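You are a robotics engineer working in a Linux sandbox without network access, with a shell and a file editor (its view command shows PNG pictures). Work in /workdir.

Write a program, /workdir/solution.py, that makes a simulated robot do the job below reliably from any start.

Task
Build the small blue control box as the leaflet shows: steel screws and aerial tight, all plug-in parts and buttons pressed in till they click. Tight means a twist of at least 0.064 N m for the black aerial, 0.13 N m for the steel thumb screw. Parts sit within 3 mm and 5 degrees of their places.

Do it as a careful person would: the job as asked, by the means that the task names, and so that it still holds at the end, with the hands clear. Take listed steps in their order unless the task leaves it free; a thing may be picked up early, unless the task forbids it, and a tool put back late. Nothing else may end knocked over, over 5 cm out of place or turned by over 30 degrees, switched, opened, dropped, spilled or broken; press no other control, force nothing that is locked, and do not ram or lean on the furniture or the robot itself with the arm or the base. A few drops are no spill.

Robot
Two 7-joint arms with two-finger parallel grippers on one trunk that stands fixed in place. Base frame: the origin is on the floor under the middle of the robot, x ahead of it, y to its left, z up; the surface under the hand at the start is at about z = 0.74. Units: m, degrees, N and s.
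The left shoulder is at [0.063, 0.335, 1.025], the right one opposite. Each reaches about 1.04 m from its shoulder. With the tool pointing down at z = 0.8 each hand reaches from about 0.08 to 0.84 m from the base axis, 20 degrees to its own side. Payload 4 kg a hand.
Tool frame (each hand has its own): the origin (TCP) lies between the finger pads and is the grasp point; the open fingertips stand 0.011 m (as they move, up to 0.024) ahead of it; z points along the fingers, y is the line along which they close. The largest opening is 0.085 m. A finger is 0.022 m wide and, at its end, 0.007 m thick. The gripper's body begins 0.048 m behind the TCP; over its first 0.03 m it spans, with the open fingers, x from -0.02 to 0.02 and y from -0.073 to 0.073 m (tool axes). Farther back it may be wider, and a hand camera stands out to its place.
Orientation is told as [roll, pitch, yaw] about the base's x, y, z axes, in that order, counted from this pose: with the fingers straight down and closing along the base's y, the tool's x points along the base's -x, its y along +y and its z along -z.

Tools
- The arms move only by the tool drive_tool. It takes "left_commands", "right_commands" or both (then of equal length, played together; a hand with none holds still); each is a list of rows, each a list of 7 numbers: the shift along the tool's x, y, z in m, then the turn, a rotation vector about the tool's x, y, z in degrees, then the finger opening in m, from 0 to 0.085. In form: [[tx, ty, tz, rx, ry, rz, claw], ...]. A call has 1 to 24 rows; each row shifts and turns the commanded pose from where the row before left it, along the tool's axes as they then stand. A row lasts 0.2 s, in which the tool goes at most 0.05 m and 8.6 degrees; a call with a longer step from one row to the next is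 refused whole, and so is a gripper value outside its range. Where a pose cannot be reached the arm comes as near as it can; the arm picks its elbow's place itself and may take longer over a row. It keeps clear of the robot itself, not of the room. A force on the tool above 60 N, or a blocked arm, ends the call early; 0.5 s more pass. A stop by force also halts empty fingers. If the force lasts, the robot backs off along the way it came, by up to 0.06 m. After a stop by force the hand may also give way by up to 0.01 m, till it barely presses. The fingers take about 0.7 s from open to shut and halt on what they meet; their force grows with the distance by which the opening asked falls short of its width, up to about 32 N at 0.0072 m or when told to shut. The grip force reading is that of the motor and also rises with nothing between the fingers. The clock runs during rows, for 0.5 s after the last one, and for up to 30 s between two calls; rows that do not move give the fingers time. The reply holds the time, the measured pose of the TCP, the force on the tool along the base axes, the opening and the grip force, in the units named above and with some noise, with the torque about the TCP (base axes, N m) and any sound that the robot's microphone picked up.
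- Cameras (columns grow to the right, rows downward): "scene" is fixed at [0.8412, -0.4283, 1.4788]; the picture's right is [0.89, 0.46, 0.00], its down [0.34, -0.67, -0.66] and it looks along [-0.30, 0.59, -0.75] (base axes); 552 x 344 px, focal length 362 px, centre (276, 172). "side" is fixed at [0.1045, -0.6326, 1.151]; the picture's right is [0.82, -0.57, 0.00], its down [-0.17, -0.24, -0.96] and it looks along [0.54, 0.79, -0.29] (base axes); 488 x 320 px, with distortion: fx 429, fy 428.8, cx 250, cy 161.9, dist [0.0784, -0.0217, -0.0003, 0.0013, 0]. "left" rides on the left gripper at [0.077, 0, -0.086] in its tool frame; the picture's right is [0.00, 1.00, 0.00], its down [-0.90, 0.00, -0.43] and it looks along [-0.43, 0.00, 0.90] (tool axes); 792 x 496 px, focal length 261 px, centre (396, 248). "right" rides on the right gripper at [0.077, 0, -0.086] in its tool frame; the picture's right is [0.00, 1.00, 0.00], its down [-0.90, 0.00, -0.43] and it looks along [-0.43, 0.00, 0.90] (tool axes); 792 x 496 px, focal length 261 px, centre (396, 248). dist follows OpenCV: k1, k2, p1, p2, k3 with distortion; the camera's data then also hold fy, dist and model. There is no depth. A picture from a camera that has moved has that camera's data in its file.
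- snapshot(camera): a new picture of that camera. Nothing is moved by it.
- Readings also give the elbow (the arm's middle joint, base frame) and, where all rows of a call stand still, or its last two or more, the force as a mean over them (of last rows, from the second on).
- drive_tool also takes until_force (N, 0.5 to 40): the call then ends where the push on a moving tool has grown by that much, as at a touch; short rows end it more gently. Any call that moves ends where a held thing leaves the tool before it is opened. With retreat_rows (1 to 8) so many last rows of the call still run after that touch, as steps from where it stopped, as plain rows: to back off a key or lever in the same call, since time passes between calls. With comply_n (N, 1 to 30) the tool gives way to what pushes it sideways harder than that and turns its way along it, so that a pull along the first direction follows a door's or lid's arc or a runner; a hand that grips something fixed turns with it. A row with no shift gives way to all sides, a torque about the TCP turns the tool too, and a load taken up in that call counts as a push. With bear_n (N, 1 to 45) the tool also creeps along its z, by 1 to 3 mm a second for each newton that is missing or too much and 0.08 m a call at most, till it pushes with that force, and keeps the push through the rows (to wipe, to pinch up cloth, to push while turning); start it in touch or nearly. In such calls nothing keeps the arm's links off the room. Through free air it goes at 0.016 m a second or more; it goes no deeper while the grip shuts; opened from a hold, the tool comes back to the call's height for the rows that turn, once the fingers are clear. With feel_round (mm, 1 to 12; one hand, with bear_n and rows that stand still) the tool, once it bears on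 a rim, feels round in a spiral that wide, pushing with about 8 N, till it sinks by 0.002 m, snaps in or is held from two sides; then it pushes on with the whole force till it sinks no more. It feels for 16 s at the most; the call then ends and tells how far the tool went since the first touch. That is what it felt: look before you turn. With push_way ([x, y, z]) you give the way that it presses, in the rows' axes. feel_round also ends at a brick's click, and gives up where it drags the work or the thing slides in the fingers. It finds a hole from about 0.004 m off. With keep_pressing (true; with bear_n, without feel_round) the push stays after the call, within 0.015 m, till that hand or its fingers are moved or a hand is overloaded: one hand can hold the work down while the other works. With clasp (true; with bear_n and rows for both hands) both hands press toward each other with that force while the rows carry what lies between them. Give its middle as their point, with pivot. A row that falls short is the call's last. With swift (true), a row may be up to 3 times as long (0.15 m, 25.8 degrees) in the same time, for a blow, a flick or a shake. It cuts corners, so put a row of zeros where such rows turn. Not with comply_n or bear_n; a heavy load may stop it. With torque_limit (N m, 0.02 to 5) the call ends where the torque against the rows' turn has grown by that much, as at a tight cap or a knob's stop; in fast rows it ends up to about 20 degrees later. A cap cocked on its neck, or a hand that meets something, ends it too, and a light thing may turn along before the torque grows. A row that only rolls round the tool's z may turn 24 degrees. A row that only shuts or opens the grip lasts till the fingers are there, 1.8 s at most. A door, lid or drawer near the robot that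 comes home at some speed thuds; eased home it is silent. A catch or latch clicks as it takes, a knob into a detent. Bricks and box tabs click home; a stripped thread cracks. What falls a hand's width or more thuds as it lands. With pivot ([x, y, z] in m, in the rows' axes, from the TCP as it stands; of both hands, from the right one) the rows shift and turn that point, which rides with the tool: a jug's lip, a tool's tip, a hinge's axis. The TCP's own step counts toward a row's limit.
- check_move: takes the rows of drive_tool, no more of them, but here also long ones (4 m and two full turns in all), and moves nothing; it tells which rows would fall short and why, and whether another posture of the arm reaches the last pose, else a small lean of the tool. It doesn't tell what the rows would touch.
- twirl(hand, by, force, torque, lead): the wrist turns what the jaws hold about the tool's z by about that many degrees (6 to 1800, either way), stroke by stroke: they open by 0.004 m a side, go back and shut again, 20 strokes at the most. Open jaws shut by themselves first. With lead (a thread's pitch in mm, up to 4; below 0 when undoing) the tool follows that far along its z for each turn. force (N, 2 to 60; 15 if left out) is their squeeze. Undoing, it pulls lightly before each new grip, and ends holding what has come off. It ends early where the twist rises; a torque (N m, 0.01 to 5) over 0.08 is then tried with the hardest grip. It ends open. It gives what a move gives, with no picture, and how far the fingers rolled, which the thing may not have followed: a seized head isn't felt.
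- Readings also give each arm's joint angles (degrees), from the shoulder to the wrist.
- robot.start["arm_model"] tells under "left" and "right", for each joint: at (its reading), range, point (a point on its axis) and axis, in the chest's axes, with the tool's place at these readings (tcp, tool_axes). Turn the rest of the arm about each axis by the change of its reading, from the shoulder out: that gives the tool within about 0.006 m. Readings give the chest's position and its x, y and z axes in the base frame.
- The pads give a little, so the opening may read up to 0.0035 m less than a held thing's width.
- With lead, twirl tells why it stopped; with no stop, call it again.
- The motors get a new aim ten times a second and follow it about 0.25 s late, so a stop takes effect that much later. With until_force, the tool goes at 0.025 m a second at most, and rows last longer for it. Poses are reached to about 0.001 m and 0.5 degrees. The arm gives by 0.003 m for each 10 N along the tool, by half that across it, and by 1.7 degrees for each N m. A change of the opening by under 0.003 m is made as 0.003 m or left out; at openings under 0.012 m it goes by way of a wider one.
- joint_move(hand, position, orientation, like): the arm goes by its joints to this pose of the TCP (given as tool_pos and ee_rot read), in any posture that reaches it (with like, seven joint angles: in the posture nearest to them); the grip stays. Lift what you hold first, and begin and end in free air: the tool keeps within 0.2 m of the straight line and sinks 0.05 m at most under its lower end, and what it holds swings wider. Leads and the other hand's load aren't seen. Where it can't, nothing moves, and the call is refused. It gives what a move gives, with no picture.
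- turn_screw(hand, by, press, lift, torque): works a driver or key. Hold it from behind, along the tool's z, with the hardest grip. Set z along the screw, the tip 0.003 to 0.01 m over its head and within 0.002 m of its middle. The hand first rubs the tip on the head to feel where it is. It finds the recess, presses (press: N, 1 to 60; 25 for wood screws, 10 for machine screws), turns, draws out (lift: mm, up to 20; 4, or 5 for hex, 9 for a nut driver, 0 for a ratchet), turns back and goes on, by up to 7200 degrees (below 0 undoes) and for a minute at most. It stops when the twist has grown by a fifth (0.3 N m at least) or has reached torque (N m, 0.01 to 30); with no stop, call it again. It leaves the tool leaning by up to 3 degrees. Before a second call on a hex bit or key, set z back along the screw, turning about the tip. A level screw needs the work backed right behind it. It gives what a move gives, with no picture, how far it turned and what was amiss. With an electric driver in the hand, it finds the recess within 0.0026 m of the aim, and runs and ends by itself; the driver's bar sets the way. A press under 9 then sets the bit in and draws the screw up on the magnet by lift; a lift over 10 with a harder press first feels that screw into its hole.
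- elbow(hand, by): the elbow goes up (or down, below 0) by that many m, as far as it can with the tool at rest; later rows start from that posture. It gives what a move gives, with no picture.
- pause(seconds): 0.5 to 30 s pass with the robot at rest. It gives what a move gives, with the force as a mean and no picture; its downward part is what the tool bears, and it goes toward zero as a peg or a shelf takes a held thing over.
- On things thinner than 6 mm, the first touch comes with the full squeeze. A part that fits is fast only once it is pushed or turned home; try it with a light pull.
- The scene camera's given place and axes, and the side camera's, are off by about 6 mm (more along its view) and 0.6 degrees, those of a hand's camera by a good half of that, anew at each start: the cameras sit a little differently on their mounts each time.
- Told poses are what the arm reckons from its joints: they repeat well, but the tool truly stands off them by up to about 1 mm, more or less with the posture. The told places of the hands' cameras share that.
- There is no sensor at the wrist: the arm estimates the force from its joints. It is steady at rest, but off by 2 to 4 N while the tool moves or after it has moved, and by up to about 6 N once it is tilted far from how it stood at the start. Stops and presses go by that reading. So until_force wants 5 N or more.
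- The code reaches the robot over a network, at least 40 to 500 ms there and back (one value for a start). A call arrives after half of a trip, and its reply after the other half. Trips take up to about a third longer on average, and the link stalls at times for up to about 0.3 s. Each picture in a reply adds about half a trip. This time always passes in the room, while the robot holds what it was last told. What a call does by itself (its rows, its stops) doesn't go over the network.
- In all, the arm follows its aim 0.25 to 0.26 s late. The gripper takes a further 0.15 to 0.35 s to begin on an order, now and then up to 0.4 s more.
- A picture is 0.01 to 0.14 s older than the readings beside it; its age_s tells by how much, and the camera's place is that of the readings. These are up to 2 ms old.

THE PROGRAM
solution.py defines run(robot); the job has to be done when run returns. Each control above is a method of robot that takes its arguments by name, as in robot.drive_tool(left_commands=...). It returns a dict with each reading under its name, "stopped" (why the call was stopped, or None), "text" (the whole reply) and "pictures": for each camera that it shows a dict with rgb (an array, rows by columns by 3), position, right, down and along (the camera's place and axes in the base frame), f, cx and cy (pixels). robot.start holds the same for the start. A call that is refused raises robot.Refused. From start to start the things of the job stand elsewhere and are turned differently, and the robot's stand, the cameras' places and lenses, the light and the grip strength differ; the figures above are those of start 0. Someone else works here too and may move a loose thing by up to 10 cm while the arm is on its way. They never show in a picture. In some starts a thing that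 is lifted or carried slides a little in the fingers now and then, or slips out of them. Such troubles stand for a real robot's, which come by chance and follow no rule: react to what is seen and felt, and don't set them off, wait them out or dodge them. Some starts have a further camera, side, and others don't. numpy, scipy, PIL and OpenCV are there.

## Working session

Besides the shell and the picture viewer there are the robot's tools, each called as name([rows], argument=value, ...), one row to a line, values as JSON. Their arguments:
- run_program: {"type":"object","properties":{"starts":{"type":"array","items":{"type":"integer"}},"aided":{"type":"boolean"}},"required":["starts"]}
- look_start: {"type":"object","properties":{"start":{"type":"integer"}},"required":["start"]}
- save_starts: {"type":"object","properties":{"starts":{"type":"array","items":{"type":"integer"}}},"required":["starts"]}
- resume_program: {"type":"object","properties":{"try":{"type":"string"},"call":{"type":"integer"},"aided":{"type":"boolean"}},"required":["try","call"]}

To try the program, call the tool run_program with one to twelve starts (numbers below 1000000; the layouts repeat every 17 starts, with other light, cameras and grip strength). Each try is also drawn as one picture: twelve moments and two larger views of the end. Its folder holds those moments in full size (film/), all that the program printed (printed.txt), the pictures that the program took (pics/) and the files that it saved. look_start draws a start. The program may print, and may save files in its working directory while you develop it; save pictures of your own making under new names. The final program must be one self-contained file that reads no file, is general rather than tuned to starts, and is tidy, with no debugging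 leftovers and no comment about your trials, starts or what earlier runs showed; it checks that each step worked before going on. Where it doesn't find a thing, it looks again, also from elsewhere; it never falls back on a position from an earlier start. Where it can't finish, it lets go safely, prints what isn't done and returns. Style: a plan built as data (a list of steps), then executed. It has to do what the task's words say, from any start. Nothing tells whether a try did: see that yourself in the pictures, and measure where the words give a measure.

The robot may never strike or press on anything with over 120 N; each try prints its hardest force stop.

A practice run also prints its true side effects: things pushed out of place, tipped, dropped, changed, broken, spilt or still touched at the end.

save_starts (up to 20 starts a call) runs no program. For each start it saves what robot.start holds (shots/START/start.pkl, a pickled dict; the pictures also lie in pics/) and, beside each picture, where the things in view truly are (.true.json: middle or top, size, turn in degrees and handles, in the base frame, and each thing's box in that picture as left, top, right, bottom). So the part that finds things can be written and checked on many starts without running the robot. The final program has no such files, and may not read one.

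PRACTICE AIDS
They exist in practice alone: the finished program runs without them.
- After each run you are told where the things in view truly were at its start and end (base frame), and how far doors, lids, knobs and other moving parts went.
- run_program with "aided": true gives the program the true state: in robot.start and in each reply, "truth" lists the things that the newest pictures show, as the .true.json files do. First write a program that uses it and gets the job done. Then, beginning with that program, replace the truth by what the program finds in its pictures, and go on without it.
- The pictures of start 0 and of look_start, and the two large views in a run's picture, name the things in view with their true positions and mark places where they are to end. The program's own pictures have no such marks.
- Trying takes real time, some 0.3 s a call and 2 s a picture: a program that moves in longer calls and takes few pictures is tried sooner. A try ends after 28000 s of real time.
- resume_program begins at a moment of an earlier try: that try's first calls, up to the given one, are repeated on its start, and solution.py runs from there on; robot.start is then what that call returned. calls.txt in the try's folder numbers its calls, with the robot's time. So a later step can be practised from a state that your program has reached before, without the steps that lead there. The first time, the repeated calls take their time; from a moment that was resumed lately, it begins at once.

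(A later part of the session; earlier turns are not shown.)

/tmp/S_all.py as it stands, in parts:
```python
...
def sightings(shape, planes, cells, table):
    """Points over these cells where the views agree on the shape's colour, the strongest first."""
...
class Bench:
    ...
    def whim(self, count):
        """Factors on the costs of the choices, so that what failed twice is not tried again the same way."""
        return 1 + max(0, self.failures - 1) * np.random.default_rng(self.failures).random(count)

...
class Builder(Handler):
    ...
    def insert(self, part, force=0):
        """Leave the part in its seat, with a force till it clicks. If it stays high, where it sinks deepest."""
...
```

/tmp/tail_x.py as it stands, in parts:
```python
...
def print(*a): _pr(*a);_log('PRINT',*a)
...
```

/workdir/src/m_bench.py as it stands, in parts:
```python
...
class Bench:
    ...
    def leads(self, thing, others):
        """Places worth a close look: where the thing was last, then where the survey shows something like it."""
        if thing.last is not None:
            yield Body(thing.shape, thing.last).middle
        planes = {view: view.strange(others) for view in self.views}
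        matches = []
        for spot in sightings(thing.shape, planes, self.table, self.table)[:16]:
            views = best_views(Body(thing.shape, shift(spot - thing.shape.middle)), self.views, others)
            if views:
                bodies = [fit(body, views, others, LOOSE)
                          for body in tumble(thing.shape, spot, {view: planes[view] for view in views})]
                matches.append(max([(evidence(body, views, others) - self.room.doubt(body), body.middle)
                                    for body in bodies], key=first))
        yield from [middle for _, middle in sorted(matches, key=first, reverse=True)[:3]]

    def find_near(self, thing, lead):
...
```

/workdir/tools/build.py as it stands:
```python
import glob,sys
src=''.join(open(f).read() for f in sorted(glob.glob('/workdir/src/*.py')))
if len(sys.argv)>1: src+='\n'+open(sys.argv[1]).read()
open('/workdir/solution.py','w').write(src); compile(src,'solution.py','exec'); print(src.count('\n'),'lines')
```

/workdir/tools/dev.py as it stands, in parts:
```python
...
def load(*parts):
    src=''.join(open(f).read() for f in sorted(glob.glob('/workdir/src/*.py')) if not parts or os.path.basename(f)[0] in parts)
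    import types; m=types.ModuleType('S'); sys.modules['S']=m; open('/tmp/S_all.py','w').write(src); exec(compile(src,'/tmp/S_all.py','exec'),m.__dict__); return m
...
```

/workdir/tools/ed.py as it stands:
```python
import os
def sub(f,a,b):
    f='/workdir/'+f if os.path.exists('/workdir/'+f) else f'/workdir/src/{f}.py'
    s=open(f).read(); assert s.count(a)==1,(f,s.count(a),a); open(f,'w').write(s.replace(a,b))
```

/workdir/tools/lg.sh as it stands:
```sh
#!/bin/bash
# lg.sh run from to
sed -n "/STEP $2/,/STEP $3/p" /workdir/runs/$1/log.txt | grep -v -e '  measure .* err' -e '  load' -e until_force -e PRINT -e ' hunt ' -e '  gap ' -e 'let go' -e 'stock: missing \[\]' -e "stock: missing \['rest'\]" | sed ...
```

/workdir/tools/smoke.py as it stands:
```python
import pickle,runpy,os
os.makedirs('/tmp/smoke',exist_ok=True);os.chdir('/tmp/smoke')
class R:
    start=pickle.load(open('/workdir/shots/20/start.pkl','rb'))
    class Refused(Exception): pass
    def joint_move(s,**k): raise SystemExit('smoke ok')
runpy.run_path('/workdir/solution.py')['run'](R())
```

```bash
cd /workdir && cat > /tmp/e2.py <<'E'
import sys; sys.path.insert(0,'tools')
from ed import sub
sub('m_bench','''        matches = []
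        for spot in sightings(thing.shape, planes, self.table, self.table)[:16]:
''','''        inner = ndimage.binary_erosion(self.room.ours, iterations=8)
        spots, matches = [sightings(thing.shape, planes, cells, self.table) for cells in (inner, self.table & ~inner)], []
        for spot in [*spots[0][:12], *spots[1][:6]]:
''')
sub('m_bench','''        yield from [middle for _, middle in sorted(matches, key=first, reverse=True)[:3]]
''','''        merits = [score for score, _ in matches] / self.whim(len(matches))
        yield from [matches[k][1] for k in np.argsort(-merits)[:3]]
''')
E
python3 /tmp/e2.py && python3 tools/build.py tools/tail_log.py && ls data/bench* | tr '\n' ' ' && (python3 tools/dry.py 17 18 19 20 21 22 23 24 25 > /tmp/dry_a.txt 2>&1 & python3 tools/dry.py 26 27 28 29 30 31 32 33 > /tmp/dry_b.txt 2>&1; wait; cat /tmp/dry_a.txt /tmp/dry_b.txt | cut -c1-330)
```

```text
1919 lines
data/bench13.pkl data/bench17.pkl data/bench18.pkl data/bench19.pkl data/bench20.pkl data/bench21.pkl data/bench22.pkl data/bench23.pkl data/bench24.pkl data/bench25.pkl data/bench26.pkl data/bench27.pkl data/bench28.pkl data/bench29.pkl data/bench31.pkl data/bench32.pkl data/bench33.pkl 17 [599.  59.] boar:l0c5 rela:r0c4 card:l0c5 batt:l0c8 lid:r0c4 firs:l0c6 turn-r seco:l0c3 turn-l tile:l0/10>10c8 gree:r0c4 whit:r0c5 blac:l0c4 mush:l0c3 aeri:l0c4 turn-l 7s
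18 [606.  62.] boar:l0c4 rela:r0c5 card:l0c4 FAIL(the battery is not to be seen) lid:l0c5 firs:l0c6 turn-r seco:l0/10>10c5 turn-l tile:l0c9 gree:l0c5 whit:r0c5 blac:r0c4 mush:l0c3 aeri:l0c4 turn-l 14s
19 [674. 164.] boar:l0c4 rela:l0c5 card:l0c5 batt:l0/10>10c10 lid:l0/10>10c5 firs:l0c4 turn-l seco:l0c6 turn-l tile:l0c8 gree:l0c4 whit:l0/10>10c5 blac:r0/10>10c5 mush:l0c3 aeri:l0c4 turn-l 20s
20 [684.  19.] box:l0c5 put[656.  12.]t0 boar:r0c4 rela:l0c4 card:l0c5 batt:l0c9 lid:r0c5 firs:r0c4 turn-r seco:l0c6 turn-l tile:r0c7 gree:l0c4 whit:r0c4 blac:l0c7 mush:r0/10>10c4 aeri:l0c4 turn-l 22s
21 [738. 146.] box:l1c6 put[476. 120.]t0 boar:l0c4 rela:l0c6 card:l0c6 batt:l0c9 lid:r0/20>20c8 firs:l0c4 turn-l seco:l0c4 turn-r tile:l0c8 gree:r0c4 whit:l0c4 blac:l0c4 mush:r0c2 aeri:l0/10>10c5 turn-l 27s
22 [676.  19.] box:l0c4 put[656.  12.]t0 boar:r0c4 rela:l0c4 card:l0c5 batt:l0c9 lid:r0c5 firs:l0/10>10c5 turn-r seco:l0c3 turn-l tile:l0/20>20c10 gree:l0c4 whit:l0c5 blac:r0c4 mush:r0/20>20c5 aeri:l0/10>10c5 turn-l 28s
23 [402.  56.] boar:l0c4 rela:l0c4 card:l0c4 batt:l0c8 lid:r0c5 firs:l0c3 turn-r seco:l0c3 turn-l tile:l0c7 gree:r0c4 whit:r0c4 blac:r0c4 mush:r0c3 aeri:l0c4 turn-l 7s
24 [697.  53.] box:l1c6 put[656.  48.]t0 boar:l0c5 rela:l0c5 card:l0c4 batt:r0c8 lid:r0c6 firs:l0c5 turn-l seco:r0c4 turn-r tile:l0c7 gree:l0c4 whit:l0c5 blac:l0c4 mush:l0c3 aeri:l0c4 turn-l 20s
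25 [661.  60.] box:l0c5 put[656.  60.]t0 boar:l1c8 rela:l0c5 card:l0c4 batt:l0c8 lid:r0c7 firs:l0c3 turn-l seco:r0c4 turn-r tile:l0c9 gree:r0/10>10c4 whit:l0c4 blac:l0c4 mush:l0c3 aeri:l0c4 turn-l 18s
26 [566.  75.] boar:r0/10>10c7 rela:l0c4 card:l0c5 batt:l0c8 lid:r0c5 firs:l0c4 turn-l seco:l0c4 turn-l tile:l0c6 gree:l0c5 whit:l0c4 blac:r0c4 mush:r0c3 aeri:l0c4 turn-l 7s
27 [579.  74.] boar:l0c7 rela:l0c5 card:l0c5 batt:l0c8 lid:r0c4 firs:l0c14 turn-l seco:l0c3 turn-l tile:l0c8 gree:l0c4 whit:l0c4 blac:l0c4 mush:r0c3 aeri:l0c4 turn-l 6s
28 [571.  70.] boar:l0c5 rela:r0c4 card:l0c5 batt:l3/20>20c16 put[452. 108.]t0 batt:r0c8 lid:r0c5 firs:l0c5 turn-l seco:l0c3 turn-l tile:r0c7 gree:r0c4 whit:l0c4 blac:l0/10>10c5 mush:l0c2 aeri:l0c4 turn-l 15s
29 [636.  88.] boar:l1c8 rela:l0c4 card:l0c6 batt:l0c8 lid:r0c4 firs:l0c4 turn-l seco:l0c10 turn-l tile:l0c5 gree:l0c4 whit:r0/10>10c5 blac:l0c4 mush:l0c4 aeri:l0/10>10c5 turn-l 14s
Traceback (most recent call last):
  File "/workdir/tools/dry.py", line 31, in <module>
    t0=time.time();b=bench(s);b0=b.kit['box'].middle[:2].round()
                     ~~~~~^^^
  File "/workdir/tools/dry.py", line 8, in bench
    rd,poses=pickle.load(open(f'/workdir/data/bench{s}.pkl','rb'));b.room=S.Room.__new__(S.Room);b.room.__dict__=rd
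                         ~~~~^^^^^^^^^^^^^^^^^^^^^^^^^^^^^^^^^^^^
FileNotFoundError: [Errno 2] No such file or directory: '/workdir/data/bench30.pkl'
```

```bash
cd /workdir && python3 tools/dry.py 31 32 33 13 | cut -c1-330; python3 tools/smoke.py 2>&1 | tail -1
```

```text
31 [643. 198.] boar:l0c2 rela:l0c5 card:l0c6 batt:l0c10 lid:l0/20>20c7 firs:l0/10>10c5 turn-l seco:l0c3 turn-l tile:l0c7 gree:l0c4 whit:l0c4 blac:l0c4 mush:l0c3 aeri:l0c4 turn-l 22s
32 [711.  99.] box:l0c5 put[668.  84.]t0 boar:l0c4 rela:l0c5 card:l0c4 batt:l0c9 lid:l0/30>30c13 firs:l0c4 turn-l seco:l0c7 turn-r tile:l0/10>10c12 gree:l0c4 whit:l0c4 blac:l0c5 mush:l0c3 aeri:l0/10>10c5 turn-l 27s
33 [604.  69.] boar:r0c4 rela:l0c4 card:l0c5 batt:l0c9 lid:r0c5 firs:l0/10>10c5 turn-r seco:r0c4 turn-l tile:l0c6 gree:l0c5 whit:l0c4 blac:r0c4 mush:r0c3 aeri:l0c4 turn-l 10s
13 [636.  57.] box:l0c5 put[632.  60.]t0 boar:l0c6 rela:l0c6 card:l0c5 batt:l0c8 lid:r0c5 firs:l0/10>10c6 turn-l seco:l0c4 turn-l tile:l0c7 gree:r0c4 whit:l0c4 blac:l0c5 mush:l0c2 aeri:l0c4 turn-l 12s
AttributeError: 'R' object has no attribute 'drive_tool'
```

run_program(starts=[28,35,41,44], aided=true)

```text
start 28: the program ran to its end; ended at 1852 s after 799 calls; force stops 0; side effects: none; picture: runs/036_start28/film.png
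truly, at the start (base frame, m): blue control box middle [0.571, 0.07, 0.762], turned 40.0 degrees; circuit board middle [0.547, 0.23, 0.762], turned -82.0 degrees; blue box lid middle [0.66, -0.162, 0.756], turned -74.0 degrees; orange relay middle [0.358, 0.101, 0.753], turned -134.0 degrees; radio card middle [0.705, 0.268, 0.759], turned -89.0 degrees; battery pack middle [0.866, 0.296, 0.754], turned -95.0 degrees; steel thumb screw middle [0.581, 0.347, 0.752], turned 88.0 degrees; steel thumb screw middle [0.703, 0.079, 0.752], turned 53.0 degrees; marker tile middle [0.472, -0.104, 0.747], turned 81.0 degrees; green run button middle [0.416, -0.118, 0.747], turned -59.0 degrees; white home button middle [0.43, 0.065, 0.747], turned 170.0 degrees; black grip button middle [0.716, -0.009, 0.747], turned 142.0 degrees; red stop mushroom middle [0.382, 0.033, 0.754], turned 88.0 degrees; black aerial middle [0.748, 0.186, 0.791], turned -89.0 degrees; board rest middle [0.547, 0.23, 0.746], turned -82.0 degrees; brass pinion middle [0.525, -0.345, 0.75], turned -90.0 degrees
truly, at the end (base frame, m): blue control box middle [0.564, 0.072, 0.762], turned 38.0 degrees; circuit board middle [0.579, 0.078, 0.762], turned 38.0 degrees; blue box lid middle [0.564, 0.072, 0.794], turned 38.0 degrees; orange relay middle [0.604, 0.087, 0.77], turned -142.0 degrees; radio card middle [0.561, 0.095, 0.769], turned -141.0 degrees; steel thumb screw middle [0.536, -0.006, 0.79], turned 73.0 degrees; steel thumb screw middle [0.591, 0.149, 0.79], turned -44.0 degrees; marker tile middle [0.583, 0.107, 0.796], turned 38.0 degrees; green run button middle [0.556, 0.03, 0.8], turned -51.0 degrees; white home button middle [0.59, 0.057, 0.8], turned 179.0 degrees; black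 grip button middle [0.625, 0.084, 0.8], turned 150.0 degrees; red stop mushroom middle [0.549, 0.083, 0.816], turned 111.0 degrees; black aerial middle [0.494, 0.063, 0.829], turned -103.0 degrees; marker plate middle [0.495, -0.502, 0.774], turned -90.0 degrees; gripper motor middle [0.525, -0.42, 0.764], turned -82.0 degrees; brass pinion middle [0.525, -0.345, 0.75], turned -90.0 degrees
second screw: the second screw slipped out of the fingers
second screw: the lid is not where it was

start 35: the program ran to its end; ended at 1634 s after 715 calls; force stops 0; side effects: none; picture: runs/036_start35/film.png
truly, at the start (base frame, m): blue control box middle [0.605, 0.06, 0.762], turned -90.0 degrees; circuit board middle [0.529, 0.217, 0.762], turned 23.0 degrees; blue box lid middle [0.426, 0.027, 0.756], turned -8.0 degrees; orange relay middle [0.421, 0.245, 0.753], turned -136.0 degrees; radio card middle [0.659, 0.277, 0.759], turned -93.0 degrees; battery pack middle [0.793, 0.343, 0.754], turned -57.0 degrees; steel thumb screw middle [0.733, -0.005, 0.752], turned 22.0 degrees; steel thumb screw middle [0.756, 0.186, 0.752], turned 105.0 degrees; marker tile middle [0.714, 0.06, 0.747], turned -78.0 degrees; green run button middle [0.728, 0.12, 0.747], turned 91.0 degrees; white home button middle [0.687, -0.076, 0.747], turned -67.0 degrees; black grip button middle [0.505, -0.151, 0.747], turned 5.0 degrees; red stop mushroom middle [0.416, -0.114, 0.754], turned -26.0 degrees; black aerial middle [0.696, 0.192, 0.791], turned -93.0 degrees; board rest middle [0.501, 0.231, 0.746], turned -113.0 degrees; brass pinion middle [0.525, -0.345, 0.75], turned -90.0 degrees
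truly, at the end (base frame, m): blue control box middle [0.597, 0.056, 0.762], turned -96.0 degrees; circuit board middle [0.591, 0.041, 0.762], turned -96.0 degrees; blue box lid middle [0.597, 0.056, 0.794], turned -96.0 degrees; orange relay middle [0.581, 0.017, 0.77], turned -96.0 degrees; radio card middle [0.617, 0.042, 0.769], turned -96.0 degrees; battery pack middle [0.608, 0.107, 0.76], turned -96.0 degrees; steel thumb screw middle [0.56, 0.129, 0.79], turned 9.0 degrees; steel thumb screw middle [0.633, -0.017, 0.79], turned 56.0 degrees; marker tile middle [0.609, 0.018, 0.796], turned -96.0 degrees; green run button middle [0.573, 0.091, 0.8], turned 84.0 degrees; white home button middle [0.568, 0.047, 0.8], turned -43.0 degrees; black grip button middle [0.563, 0.004, 0.8], turned 13.0 degrees; red stop mushroom middle [0.615, 0.058, 0.816], turned -2.0 degrees; black aerial middle [0.639, 0.112, 0.829], turned -94.0 degrees; marker plate middle [0.495, -0.502, 0.774], turned -90.0 degrees; gripper motor middle [0.525, -0.42, 0.764], turned -82.0 degrees
first screw: the lid is not where it was

start 41: the program ran to its end; ended at 1706 s after 732 calls; force stops 0; side effects: none; picture: runs/036_start41/film.png
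truly, at the start (base frame, m): blue control box middle [0.697, 0.054, 0.762], turned 120.0 degrees; circuit board middle [0.422, 0.011, 0.75], turned -171.0 degrees; blue box lid middle [0.639, -0.181, 0.756], turned -68.0 degrees; orange relay middle [0.617, 0.225, 0.753], turned -15.0 degrees; radio card middle [0.72, 0.279, 0.759], turned -100.0 degrees; battery pack middle [0.424, 0.209, 0.754], turned -105.0 degrees; steel thumb screw middle [0.581, -0.04, 0.752], turned -7.0 degrees; steel thumb screw middle [0.434, 0.146, 0.752], turned 171.0 degrees; marker tile middle [0.548, 0.13, 0.747], turned 149.0 degrees; green run button middle [0.499, 0.046, 0.747], turned 104.0 degrees; white home button middle [0.553, 0.035, 0.747], turned -15.0 degrees; black grip button middle [0.446, -0.067, 0.747], turned -166.0 degrees; red stop mushroom middle [0.494, -0.145, 0.754], turned -139.0 degrees; black aerial middle [0.747, 0.191, 0.791], turned -100.0 degrees; brass pinion middle [0.525, -0.345, 0.75], turned -90.0 degrees; toothed jaw middle [0.601, -0.357, 0.773], turned -85.0 degrees
truly, at the end (base frame, m): blue control box middle [0.646, 0.05, 0.762], turned 68.0 degrees; circuit board middle [0.655, 0.063, 0.762], turned 68.0 degrees; blue box lid middle [0.645, 0.05, 0.794], turned 68.0 degrees; orange relay middle [0.672, 0.084, 0.77], turned -112.0 degrees; radio card middle [0.631, 0.069, 0.769], turned -112.0 degrees; battery pack middle [0.621, 0.003, 0.76], turned -112.0 degrees; steel thumb screw middle [0.661, -0.031, 0.79], turned -41.0 degrees; steel thumb screw middle [0.63, 0.13, 0.79], turned 119.0 degrees; marker tile middle [0.644, 0.09, 0.796], turned 68.0 degrees; green run button middle [0.66, 0.01, 0.8], turned 112.0 degrees; white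 home button middle [0.676, 0.051, 0.8], turned -7.0 degrees; black grip button middle [0.692, 0.092, 0.8], turned -142.0 degrees; red stop mushroom middle [0.627, 0.053, 0.816], turned -114.0 degrees; black aerial middle [0.59, 0.008, 0.829], turned -118.0 degrees; marker plate middle [0.495, -0.502, 0.774], turned -90.0 degrees; gripper motor middle [0.525, -0.42, 0.764], turned -82.0 degrees
lid: the lid slipped out of the fingers
tile: the fingers did not close on the tile

start 44: the program ran to its end; ended at 2207 s after 949 calls; force stops 0; side effects: none; picture: runs/036_start44/film.png
truly, at the start (base frame, m): blue control box middle [0.579, 0.074, 0.762], turned -177.0 degrees; circuit board middle [0.408, 0.246, 0.761], turned 159.0 degrees; blue box lid middle [0.614, -0.228, 0.756], turned -159.0 degrees; orange relay middle [0.425, 0.336, 0.753], turned 122.0 degrees; radio card middle [0.703, 0.291, 0.759], turned -117.0 degrees; battery pack middle [0.712, 0.095, 0.754], turned 6.0 degrees; steel thumb screw middle [0.553, 0.219, 0.752], turned 99.0 degrees; steel thumb screw middle [0.676, 0.38, 0.752], turned -88.0 degrees; marker tile middle [0.356, -0.05, 0.747], turned -25.0 degrees; green run button middle [0.337, -0.098, 0.747], turned -80.0 degrees; white home button middle [0.455, 0.063, 0.747], turned -62.0 degrees; black grip button middle [0.452, 0.115, 0.747], turned -62.0 degrees; red stop mushroom middle [0.626, -0.099, 0.754], turned 53.0 degrees; black aerial middle [0.702, 0.198, 0.791], turned -117.0 degrees; board rest middle [0.441, 0.217, 0.746], turned -76.0 degrees; small parts holder middle [0.708, 0.257, 0.751], turned -117.0 degrees
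truly, at the end (base frame, m): blue control box middle [0.58, 0.076, 0.762], turned -179.0 degrees; circuit board middle [0.563, 0.08, 0.762], turned -179.0 degrees; blue box lid middle [0.58, 0.075, 0.794], turned -180.0 degrees; orange relay middle [0.538, 0.087, 0.77], turned -179.0 degrees; radio card middle [0.567, 0.055, 0.769], turned -179.0 degrees; battery pack middle [0.632, 0.07, 0.76], turned 0.0 degrees; steel thumb screw middle [0.511, 0.031, 0.79], turned 100.0 degrees; steel thumb screw middle [0.648, 0.12, 0.79], turned -146.0 degrees; marker tile middle [0.543, 0.059, 0.796], turned -180.0 degrees; green run button middle [0.612, 0.104, 0.8], turned -40.0 degrees; white home button middle [0.568, 0.103, 0.8], turned -77.0 degrees; black grip button middle [0.524, 0.103, 0.8], turned -62.0 degrees; red stop mushroom middle [0.584, 0.057, 0.816], turned 69.0 degrees; black aerial middle [0.64, 0.04, 0.829], turned -132.0 degrees; board rest middle [0.441, 0.217, 0.746], turned -76.0 degrees; marker plate middle [0.495, -0.502, 0.774], turned -90.0 degrees
lid: the lid does not sit in its place
tile: the tile slipped out of the fingers
green button: the green button slipped out of the fingers
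```

```bash
cd /workdir; for s in 28 35 41 44; do echo "== $s"; grep -c "heard.*\(snap\|click\)" runs/036_start$s/log.txt; tail -1 runs/036_start$s/log.txt; done; tools/lg.sh 036_start28 second tile 150 | head -30; echo; tools/lg.sh 036_start35 first second 150 | head -30
```

```text
== 28
8
[799 1852] END real 1667 cpu 128
== 35
8
[715 1634] END real 1649 cpu 104
== 41
8
[732 1706] END real 1639 cpu 128
== 44
8
[949 2207] END real 2014 cpu 250
315 STEP second screw
315 take second screw left w 18 lean 0 at (581 347 752) cost 3.2
326 joint_move {} z 845.5 gap 0.0 F (-2.2 -5.3 0.6) | stopped: the held thing left the tool
327 !travel the second screw slipped out of the fingers score 0.67
368 stock: missing [second screw]
381 near (589 313 753) 0.35 ((593 320 748), tilt 70, err(1.2 -0.1 8.0 0.0) tilt 72)
381 take second screw left w 18 lean 40 at (593 320 748) cost 13.1
403 tried (0.0 0.0) height 2.6 clicked False
414 twirl {by: 120, torque: 0.045} z 820.4 gap 27.5 F (-2.2 -0.7 0.7) | strokes: 2 / elbow 207
418 twirl {by: 120, torque: 0.045} z 820.7 gap 27.5 F (-0.1 -1.3 2.3) | strokes: 2 / elbow 202
422 twirl {by: 120, torque: 0.045} z 820.4 gap 27.5 F (-0.5 -0.6 -0.2) | strokes: 2 / elbow 201
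426 twirl {by: 120, torque: 0.045} z 820.5 gap 27.5 F (0.6 -0.9 0.7) | strokes: 2 / elbow 201
430 twirl {by: 120, torque: 0.045} z 820.8 gap 27.5 F (-1.8 -1.2 0.5) | strokes: 2 / elbow 200
434 twirl {by: 120, torque: 0.045} z 821.2 gap 27.5 F (-1.5 -1.9 3.6) | strokes: 2 / elbow 199
438 twirl {by: 120, torque: 0.045} z 820.9 gap 27.5 F (-1.2 -1.8 0.8) | strokes: 2 / elbow 200
442 twirl {by: 120, torque: 0.045} z 821.6 gap 26.5 F (-2.1 -2.3 2.2) | strokes: 2 / elbow 198
446 twirl {by: 120, torque: 0.045} z 819.9 gap 27.5 F (-0.7 -1.1 0.5) | strokes: 2 / elbow 200
450 twirl {by: 120, torque: 0.045} z 820.4 gap 27.5 F (-0.6 -0.3 2.0) | strokes: 2 / elbow 196
454 twirl {by: 120, torque: 0.045} z 820.8 gap 26.5 F (-1.7 -1.4 1.9) | strokes: 2 / elbow 195
458 twirl {by: 120, torque: 0.045} z 821.1 gap 27.5 F (-1.8 -0.2 1.0) | fingers rolled: 63.0 / strokes: 2 / stopped: the twist at the wrist rose to th
460 !measure the lid is not where it was score 0.17
501 stock: missing [second screw]
513 near (549 -5 790) 0.32 ((537 -6 792), tilt 0, err(0.8 0.1 -0.3 0.0) tilt 0)
521 twirl {by: 120, torque: 0.045} z 820.5 gap 27.5 F (-1.3 0.1 1.2) | strokes: 2 / elbow -105
525 twirl {by: 120, torque: 0.045} z 820.7 gap 27.5 F (-1.3 1.0 -1.6) | strokes: 2 / elbow -121
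529 twirl {by: 120, torque: 0.045} z 820.3 gap 26.5 F (-1.4 0.5 -0.6) | strokes: 2 / elbow -125
533 twirl {by: 120, torque: 0.045} z 819.8 gap 27.5 F (-1.1 0.7 -0.1) | strokes: 2 / elbow -127
537 twirl {by: 120, torque: 0.045} z 820.3 gap 27.5 F (-2.0 0.5 0.6) | strokes: 2 / elbow -128
541 twirl {by: 120, torque: 0.045} z 819.9 gap 26.5 F (-2.4 0.3 -0.2) | strokes: 2 / elbow -130
545 twirl {by: 120, torque: 0.045} z 820.2 gap 27.5 F (-2.6 -0.3 -0.7) | fingers rolled: 61.0 / strokes: 3 / stopped: the twist at the wrist rose to t

202 STEP first screw
202 take first screw left w 18 lean 0 at (756 187 752) cost 5.5
222 tried (0.0 0.0) height 4.6 clicked False
234 twirl {by: 120, torque: 0.045} z 820.0 gap 27.5 F (0.6 -1.2 0.9) | strokes: 2 / elbow -125
238 twirl {by: 120, torque: 0.045} z 820.3 gap 27.5 F (-0.5 -0.2 0.2) | strokes: 2 / elbow -131
242 twirl {by: 120, torque: 0.045} z 820.6 gap 28.2 F (0.7 -1.2 0.3) | strokes: 2 / elbow -133
246 twirl {by: 120, torque: 0.045} z 820.6 gap 27.5 F (0.2 -1.0 -0.1) | strokes: 2 / elbow -135
250 twirl {by: 120, torque: 0.045} z 821.4 gap 27.5 F (0.7 -0.3 -0.7) | strokes: 2 / elbow -135
254 twirl {by: 120, torque: 0.045} z 821.0 gap 27.5 F (0.5 -0.4 0.4) | strokes: 2 / elbow -137
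258 twirl {by: 120, torque: 0.045} z 821.4 gap 27.5 F (0.0 -1.6 -0.3) | strokes: 2 / elbow -138
262 twirl {by: 120, torque: 0.045} z 822.0 gap 28.2 F (1.0 -0.5 -0.7) | strokes: 2 / elbow -138
266 twirl {by: 120, torque: 0.045} z 821.2 gap 28.2 F (-0.5 -0.4 0.7) | strokes: 2 / elbow -137
270 twirl {by: 120, torque: 0.045} z 822.9 gap 27.5 F (0.8 -1.2 -0.7) | strokes: 3 / elbow -153
274 twirl {by: 120, torque: 0.045} z 819.4 gap 28.2 F (-0.5 -0.6 -0.1) | strokes: 2 / elbow -135
278 twirl {by: 120, torque: 0.045} z 821.5 gap 26.2 F (-0.1 -0.2 -0.3) | strokes: 2 / elbow -137
282 twirl {by: 120, torque: 0.045} z 821.8 gap 28.2 F (0.2 -2.0 0.1) | strokes: 2 / elbow -137
286 twirl {by: 120, torque: 0.045} z 820.4 gap 28.2 F (-0.3 -1.6 -0.8) | strokes: 2 / elbow -137
290 twirl {by: 120, torque: 0.045} z 821.1 gap 27.5 F (1.2 -1.9 0.6) | strokes: 3 / elbow -137
294 twirl {by: 120, torque: 0.045} z 821.4 gap 28.2 F (-0.4 -2.3 0.8) | strokes: 2 / elbow -140
298 twirl {by: 120, torque: 0.045} z 822.7 gap 28.2 F (0.4 -0.5 0.0) | strokes: 2 / elbow -140
302 twirl {by: 120, torque: 0.045} z 820.8 gap 26.2 F (0.5 0.0 0.4) | strokes: 2 / elbow -143
306 twirl {by: 120, torque: 0.045} z 821.4 gap 28.2 F (-0.4 -1.5 -0.8) | fingers rolled: 12.0 / strokes: 2 / stopped: the twist at the wrist rose to t
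308 !measure the lid is not where it was score 0.20
350 stock: missing [first screw]
362 near (642 -10 790) 0.32 ((637 -18 791), tilt 0, err(-0.3 0.1 1.0 0.0) tilt 0)
370 twirl {by: 120, torque: 0.045} z 820.7 gap 27.5 F (-0.3 -0.9 0.2) | fingers rolled: 2.0 / strokes: 2 / stopped: the twist at the wrist rose to the
374 twirl {by: 50, torque: 0.145} z 820.9 gap 26.9 F (0.5 -1.2 0.0) | fingers rolled: 11.0 / strokes: 2 / stopped: the twist at the wrist rose to the 
378 twirl {by: 30, torque: 0.19} z 820.2 gap 26.2 F (0.5 -1.7 0.0) | fingers rolled: 30.0 / strokes: 2 / elbow -152
385 confirm 0.75 (-0.1 -1.0 0.7) err(-0.7 1.4 0.0 0.0) tilt 0
385 STEP second screw
```

```bash
cd /workdir && tools/lg.sh 036_start41 lid first 150 | head -20; echo; tools/lg.sh 036_start41 tile green 150 | head -20; echo;  tools/lg.sh 036_start44 lid first 150 | head -30; echo;  tools/lg.sh 036_start44 tile white 150 | head -40
```

```text
158 STEP lid
158 take lid right w 38 lean 0 at (639 -182 756) cost 6.1
169 drive_tool {} z 835.0 gap 0.0 F (0.7 0.5 -0.3) | stopped in row 4: the held thing left the tool
170 !take the lid slipped out of the fingers score 0.77
224 near (638 -182 756) 0.48 ((640 -181 756), tilt 0, err(-0.3 -0.4 0.0 0.3) tilt 0)
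224 take lid right w 38 lean 0 at (640 -181 756) cost 6.1
243 tried (0.0 0.0) height 0.1 clicked False
248 confirm 0.74 (0.0 -0.2 -0.1) err(-0.3 -0.3 0.0 -0.3) tilt 0
248 STEP first screw

478 STEP tile
478 take tile left w 26.0 lean 0 at (548 129 748) cost 6.6
487 !take the fingers did not close on the tile score 0.84
528 take tile left w 26.0 lean 0 at (459 138 748) cost 6.6
549 drive_tool {bear_n: 18} z 818.6 gap 26.0 F (-5.5 1.6 18.1) | heard: snap
549 tried (0.0 0.0) height -0.0 clicked True
551 STEP green button

137 STEP lid
137 take lid right w 38 lean 0 at (613 -228 756) cost 4.0
158 tried (0.0 0.0) height 6.6 clicked False
164 tried (0.0 0.0) height 6.4 clicked False
170 tried (1.3 0.0) height 6.5 clicked False
176 tried (-1.3 0.0) height 6.2 clicked False
182 tried (0.7 1.1) height 6.5 clicked False
188 tried (-0.7 -1.1) height 6.3 clicked False
194 tried (-0.6 1.1) height 5.9 clicked False
200 tried (0.6 -1.1) height 6.3 clicked False
206 tried (-0.6 1.1) height 5.9 clicked False
225 near (581 73 794) 0.45 ((580 75 797), tilt 3, err(-0.0 -0.2 0.2 -0.4) tilt 3)
225 !confirm the lid does not sit in its place score 0.75
265 stock: missing [lid]
278 near (580 75 797) 0.45 ((580 75 797), tilt 3, err(0.0 -0.3 0.2 -0.4) tilt 3)
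278 take lid left w 38 lean 0 at (580 75 797) cost 4.6
297 tried (0.0 0.0) height 0.3 clicked False
302 confirm 0.82 (0.3 0.3 0.1) err(-0.4 -0.4 0.0 -0.3) tilt 0
302 STEP first screw

592 STEP tile
592 take tile left w 26.0 lean 0 at (356 -50 748) cost 8.4
603 joint_move {} z 837.4 gap 0.0 F (0.7 -0.9 0.4) | stopped: the held thing left the tool
604 !travel the tile slipped out of the fingers score 0.87
657 near (389 -40 748) 0.59 ((387 -40 748), tilt 0, err(1.5 -0.1 0.0 -0.3) tilt 0)
657 take tile left w 26.0 lean 0 at (387 -40 748) cost 7.4
678 drive_tool {bear_n: 18} z 819.1 gap 26.0 F (-5.2 2.1 18.0) | 
678 tried (0.0 0.0) height 0.5 clicked False
685 drive_tool {bear_n: 18} z 819.1 gap 26.0 F (-5.9 2.8 18.0) | 
685 tried (0.0 0.0) height 0.5 clicked False
692 drive_tool {bear_n: 18} z 819.1 gap 26.0 F (-7.1 0.9 18.2) | 
692 tried (1.3 0.0) height 0.5 clicked False
694 push home
702 drive_tool {bear_n: 32} z 826.6 gap 0.0 F (-11.7 5.1 32.7) | heard: snap
703 STEP green button
703 take green button left w 22 lean 0 at (337 -98 748) cost 4.1
715 joint_move {} z 861.2 gap 0.0 F (1.4 5.3 0.8) | stopped: the held thing left the tool
716 !travel the green button slipped out of the fingers score 0.67
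770 near (525 4 748) 0.56 ((515 -8 748), tilt 0, err(-0.0 -0.0 0.0 0.0) tilt 0)
770 take green button left w 22 lean 0 at (515 -8 748) cost 5.9
791 drive_tool {bear_n: 16} z 819.6 gap 22.0 F (-6.1 4.0 16.2) | heard: snap
791 tried (0.0 0.0) height -0.2 clicked True
793 STEP white button
```

```bash
cd /workdir && cat > /tmp/d8.py <<'E'
import sys,pickle,glob,numpy as np
run=sys.argv[1];a,b=map(int,sys.argv[2:4])
for f in sorted(glob.glob(f'/workdir/runs/{run}/v*_lid.pkl')):
    n=int(f.split('/v')[-1].split('_')[0])
    if a<=n<=b:
        d=pickle.load(open(f,'rb'));t=[x for x in d['truth'] if x['name']=='blue box lid'];T=d['tool']
        sc=min([x for x in d['truth'] if 'screw' in x['name']],key=lambda x:np.linalg.norm(np.array(x['centre'])*1e3-T[:3,3]))
        print(n,[ (np.round(np.array(x['centre'][:2])*1e3,1).tolist(),x['yaw']) for x in t],'tool',T[:3,3].round(1),'yaw %.0f'%np.degrees(np.arctan2(T[1,0],T[0,0])),'screw',np.round(np.array(sc['centre'])*1e3,1))
E
python3 /tmp/d8.py 036_start28 400 560; python3 /tmp/d8.py 036_start35 280 380; grep -n "^4[5-6][0-9]\|^ *45[0-9]" runs/036_start28/calls.txt | cut -c1-200 | head
```

```text
400 [([572.0, 72.0], 40.0)] tool [537.3   2.4 836.2] yaw -35 screw [549.  -6. 810.]
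460 [([563.0, 72.0], 39.0)] tool [546.3  -7.4 821.1] yaw -11 screw [536.  -6. 792.]
523 [([563.0, 72.0], 39.0)] tool [536.1  -5.8 820.6] yaw -31 screw [536.  -6. 792.]
527 [([563.0, 71.0], 39.0)] tool [536.7  -6.1 820.7] yaw -31 screw [536.  -6. 792.]
531 [([563.0, 71.0], 39.0)] tool [536.2  -5.8 820.3] yaw -31 screw [536.  -6. 791.]
535 [([563.0, 71.0], 39.0)] tool [536.7  -6.2 819.8] yaw -31 screw [536.  -6. 791.]
539 [([563.0, 71.0], 39.0)] tool [536.4  -6.3 820.3] yaw -31 screw [536.  -6. 791.]
543 [([563.0, 71.0], 39.0)] tool [536.4  -6.4 819.9] yaw -31 screw [536.  -6. 791.]
547 [([563.0, 71.0], 39.0)] tool [536.5  -6.4 820.2] yaw 23 screw [536.  -6. 790.]
551 [([563.0, 71.0], 39.0)] tool [536.6  -6.7 820.2] yaw 73 screw [536.  -6. 790.]
555 [([563.0, 71.0], 39.0)] tool [536.3  -6.4 820.3] yaw 81 screw [536.  -6. 790.]
560 [([563.0, 71.0], 39.0)] tool [536.2  -7.1 880.3] yaw 81 screw [536.  -6. 790.]
308 [([598.0, 54.0], -94.0)] tool [642.2  -9.7 821.4] yaw 58 screw [637. -18. 790.]
372 [([598.0, 54.0], -94.0)] tool [636.8 -18.4 820.7] yaw 43 screw [637. -18. 790.]
376 [([598.0, 54.0], -94.0)] tool [636.9 -18.2 820.9] yaw 16 screw [637. -18. 790.]
380 [([597.0, 54.0], -96.0)] tool [636.9 -17.5 820.1] yaw 1 screw [634. -19. 790.]
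450:450 1067.8 s twirl
451:451 1068.9 s pause
452:452 1069.0 s snapshot
453:453 1073.8 s drive_tool
454:454 1084.0 s twirl
455:455 1085.1 s pause
456:456 1085.2 s snapshot
457:457 1090.0 s drive_tool
458:458 1105.3 s twirl
459:459 1106.4 s pause
```

```bash
cd /workdir && ls runs/036_start28/pics | wc -l; ls runs/036_start28/pics | sed -n '150,160p'; ls runs/036_start28/pics | grep -c true; f=$(ls runs/036_start28/pics/*left.json | sed -n 80p); echo $f; cat $f | cut -c1-600
```

```text
354
383_left.png
387_left.json
387_left.png
390_left.json
390_left.png
393_left.json
393_left.png
396_left.json
396_left.png
399_left.json
399_left.png
0
runs/036_start28/pics/504_left.json
{"position": [0.5335, -0.087, 0.9061], "right": [-0.9971, 0.076, -0.0017], "down": [0.0678, 0.8983, 0.4341], "along": [0.0345, 0.4328, -0.9008], "f": 261.0, "cx": 396.0, "cy": 248.0, "age_s": 0.024}
```

```bash
cd /workdir && ls runs/036_start28/pics/4[0-6]*.png | tr '\n' ' ' | sed 's/runs.036_start28.pics.//g'; python3 - <<'E'
import cv2,glob,numpy as np,json
fs=sorted(glob.glob('/workdir/runs/036_start28/pics/4[0-6]*_left.png'))[2:15]
ims=[]
for f in fs:
    j=json.load(open(f[:-3]+'json'));im=cv2.imread(f)[190:430,246:546];im=cv2.resize(im,None,fx=1.2,fy=1.2,interpolation=cv2.INTER_CUBIC)
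    cv2.putText(im,f.split('/')[-1][:3]+' yaw %.0f'%np.degrees(np.arctan2(j['right'][1],j['right'][0])),(5,20),0,.6,(0,255,255),2);ims.append(im)
ims=ims[-12:];ims+=[ims[0]*0]*(-len(ims)%4)
cv2.imwrite('/workdir/view/a.png',np.vstack([np.hstack(ims[i:i+4]) for i in range(0,len(ims),4)]))
E
```

```text
402_left.png 406_right.png 409_right.png 412_right.png 415_right.png 420_left.png 423_left.png 426_left.png 429_left.png 433_left.png 439_left.png 445_left.png 449_left.png 458_left.png 466_left.png 
```

View /workdir/view/a.png

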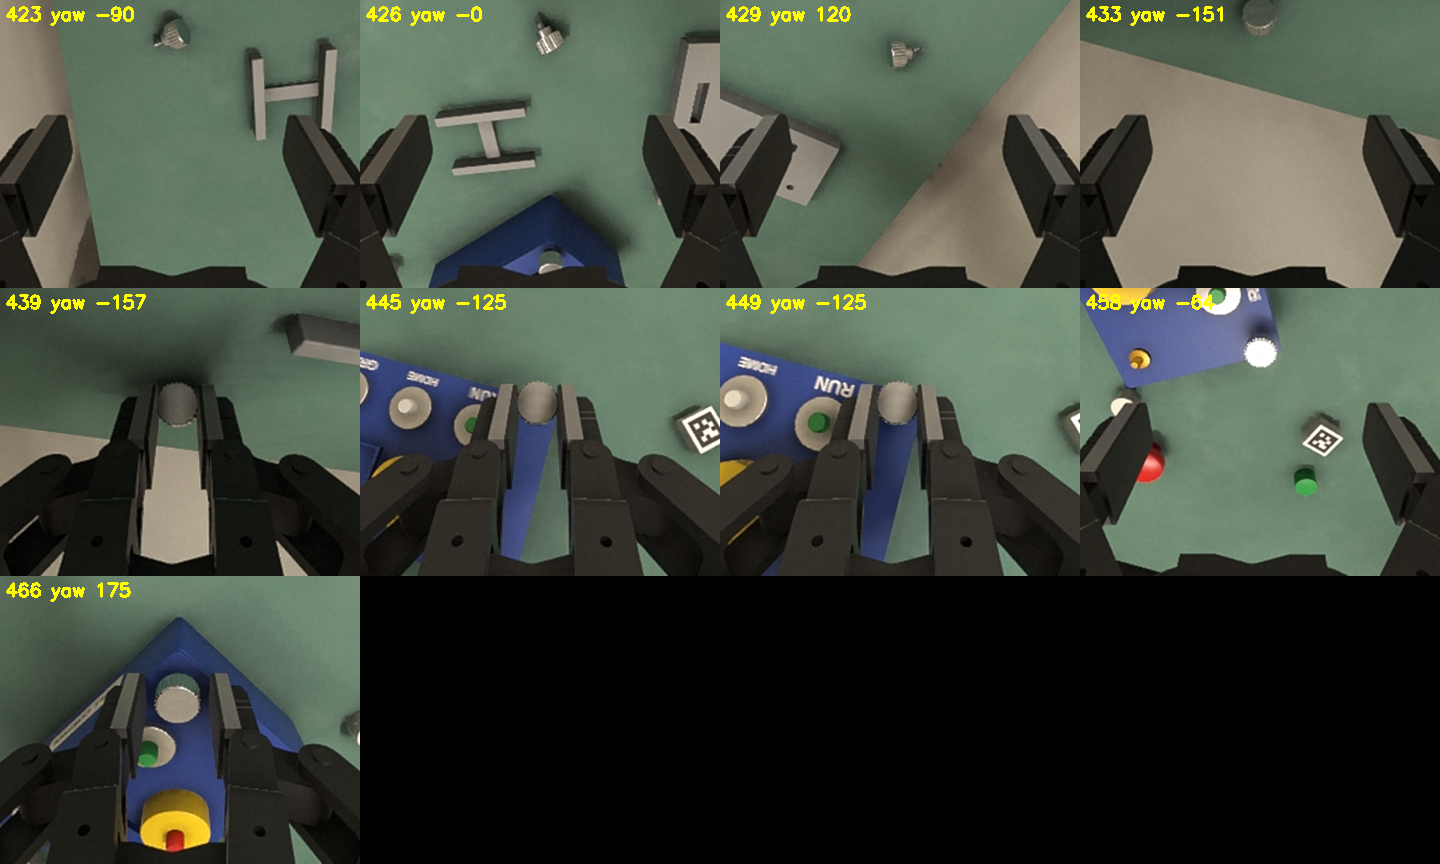

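```bash
cd /workdir && cat > tools/strip.py <<'E'
import cv2,glob,numpy as np,json,sys
run,a,b=sys.argv[1],int(sys.argv[2]),int(sys.argv[3])
fs=[f for f in sorted(glob.glob(f'/workdir/runs/{run}/pics/*.png'),key=lambda f:int(f.split('/')[-1].split('_')[0])) if a<=int(f.split('/')[-1].split('_')[0])<=b]
ims=[]
for f in fs:
    j=json.load(open(f[:-3]+'json'));im=cv2.imread(f)[220:380,316:476];im=cv2.resize(im,None,fx=1.5,fy=1.5,interpolation=cv2.INTER_CUBIC)
    cv2.putText(im,f.split('/')[-1].split('_')[0]+' yaw %.0f'%np.degrees(np.arctan2(j['right'][1],j['right'][0])),(5,20),0,.6,(0,255,255),2);ims.append(im)
ims+=[ims[0]*0]*(-len(ims)%6)
cv2.imwrite('/workdir/view/a.png',np.vstack([np.hstack(ims[i:i+6]) for i in range(0,len(ims),6)]))
E
python3 tools/strip.py 036_start28 466 522
```

```text
(no output)
```

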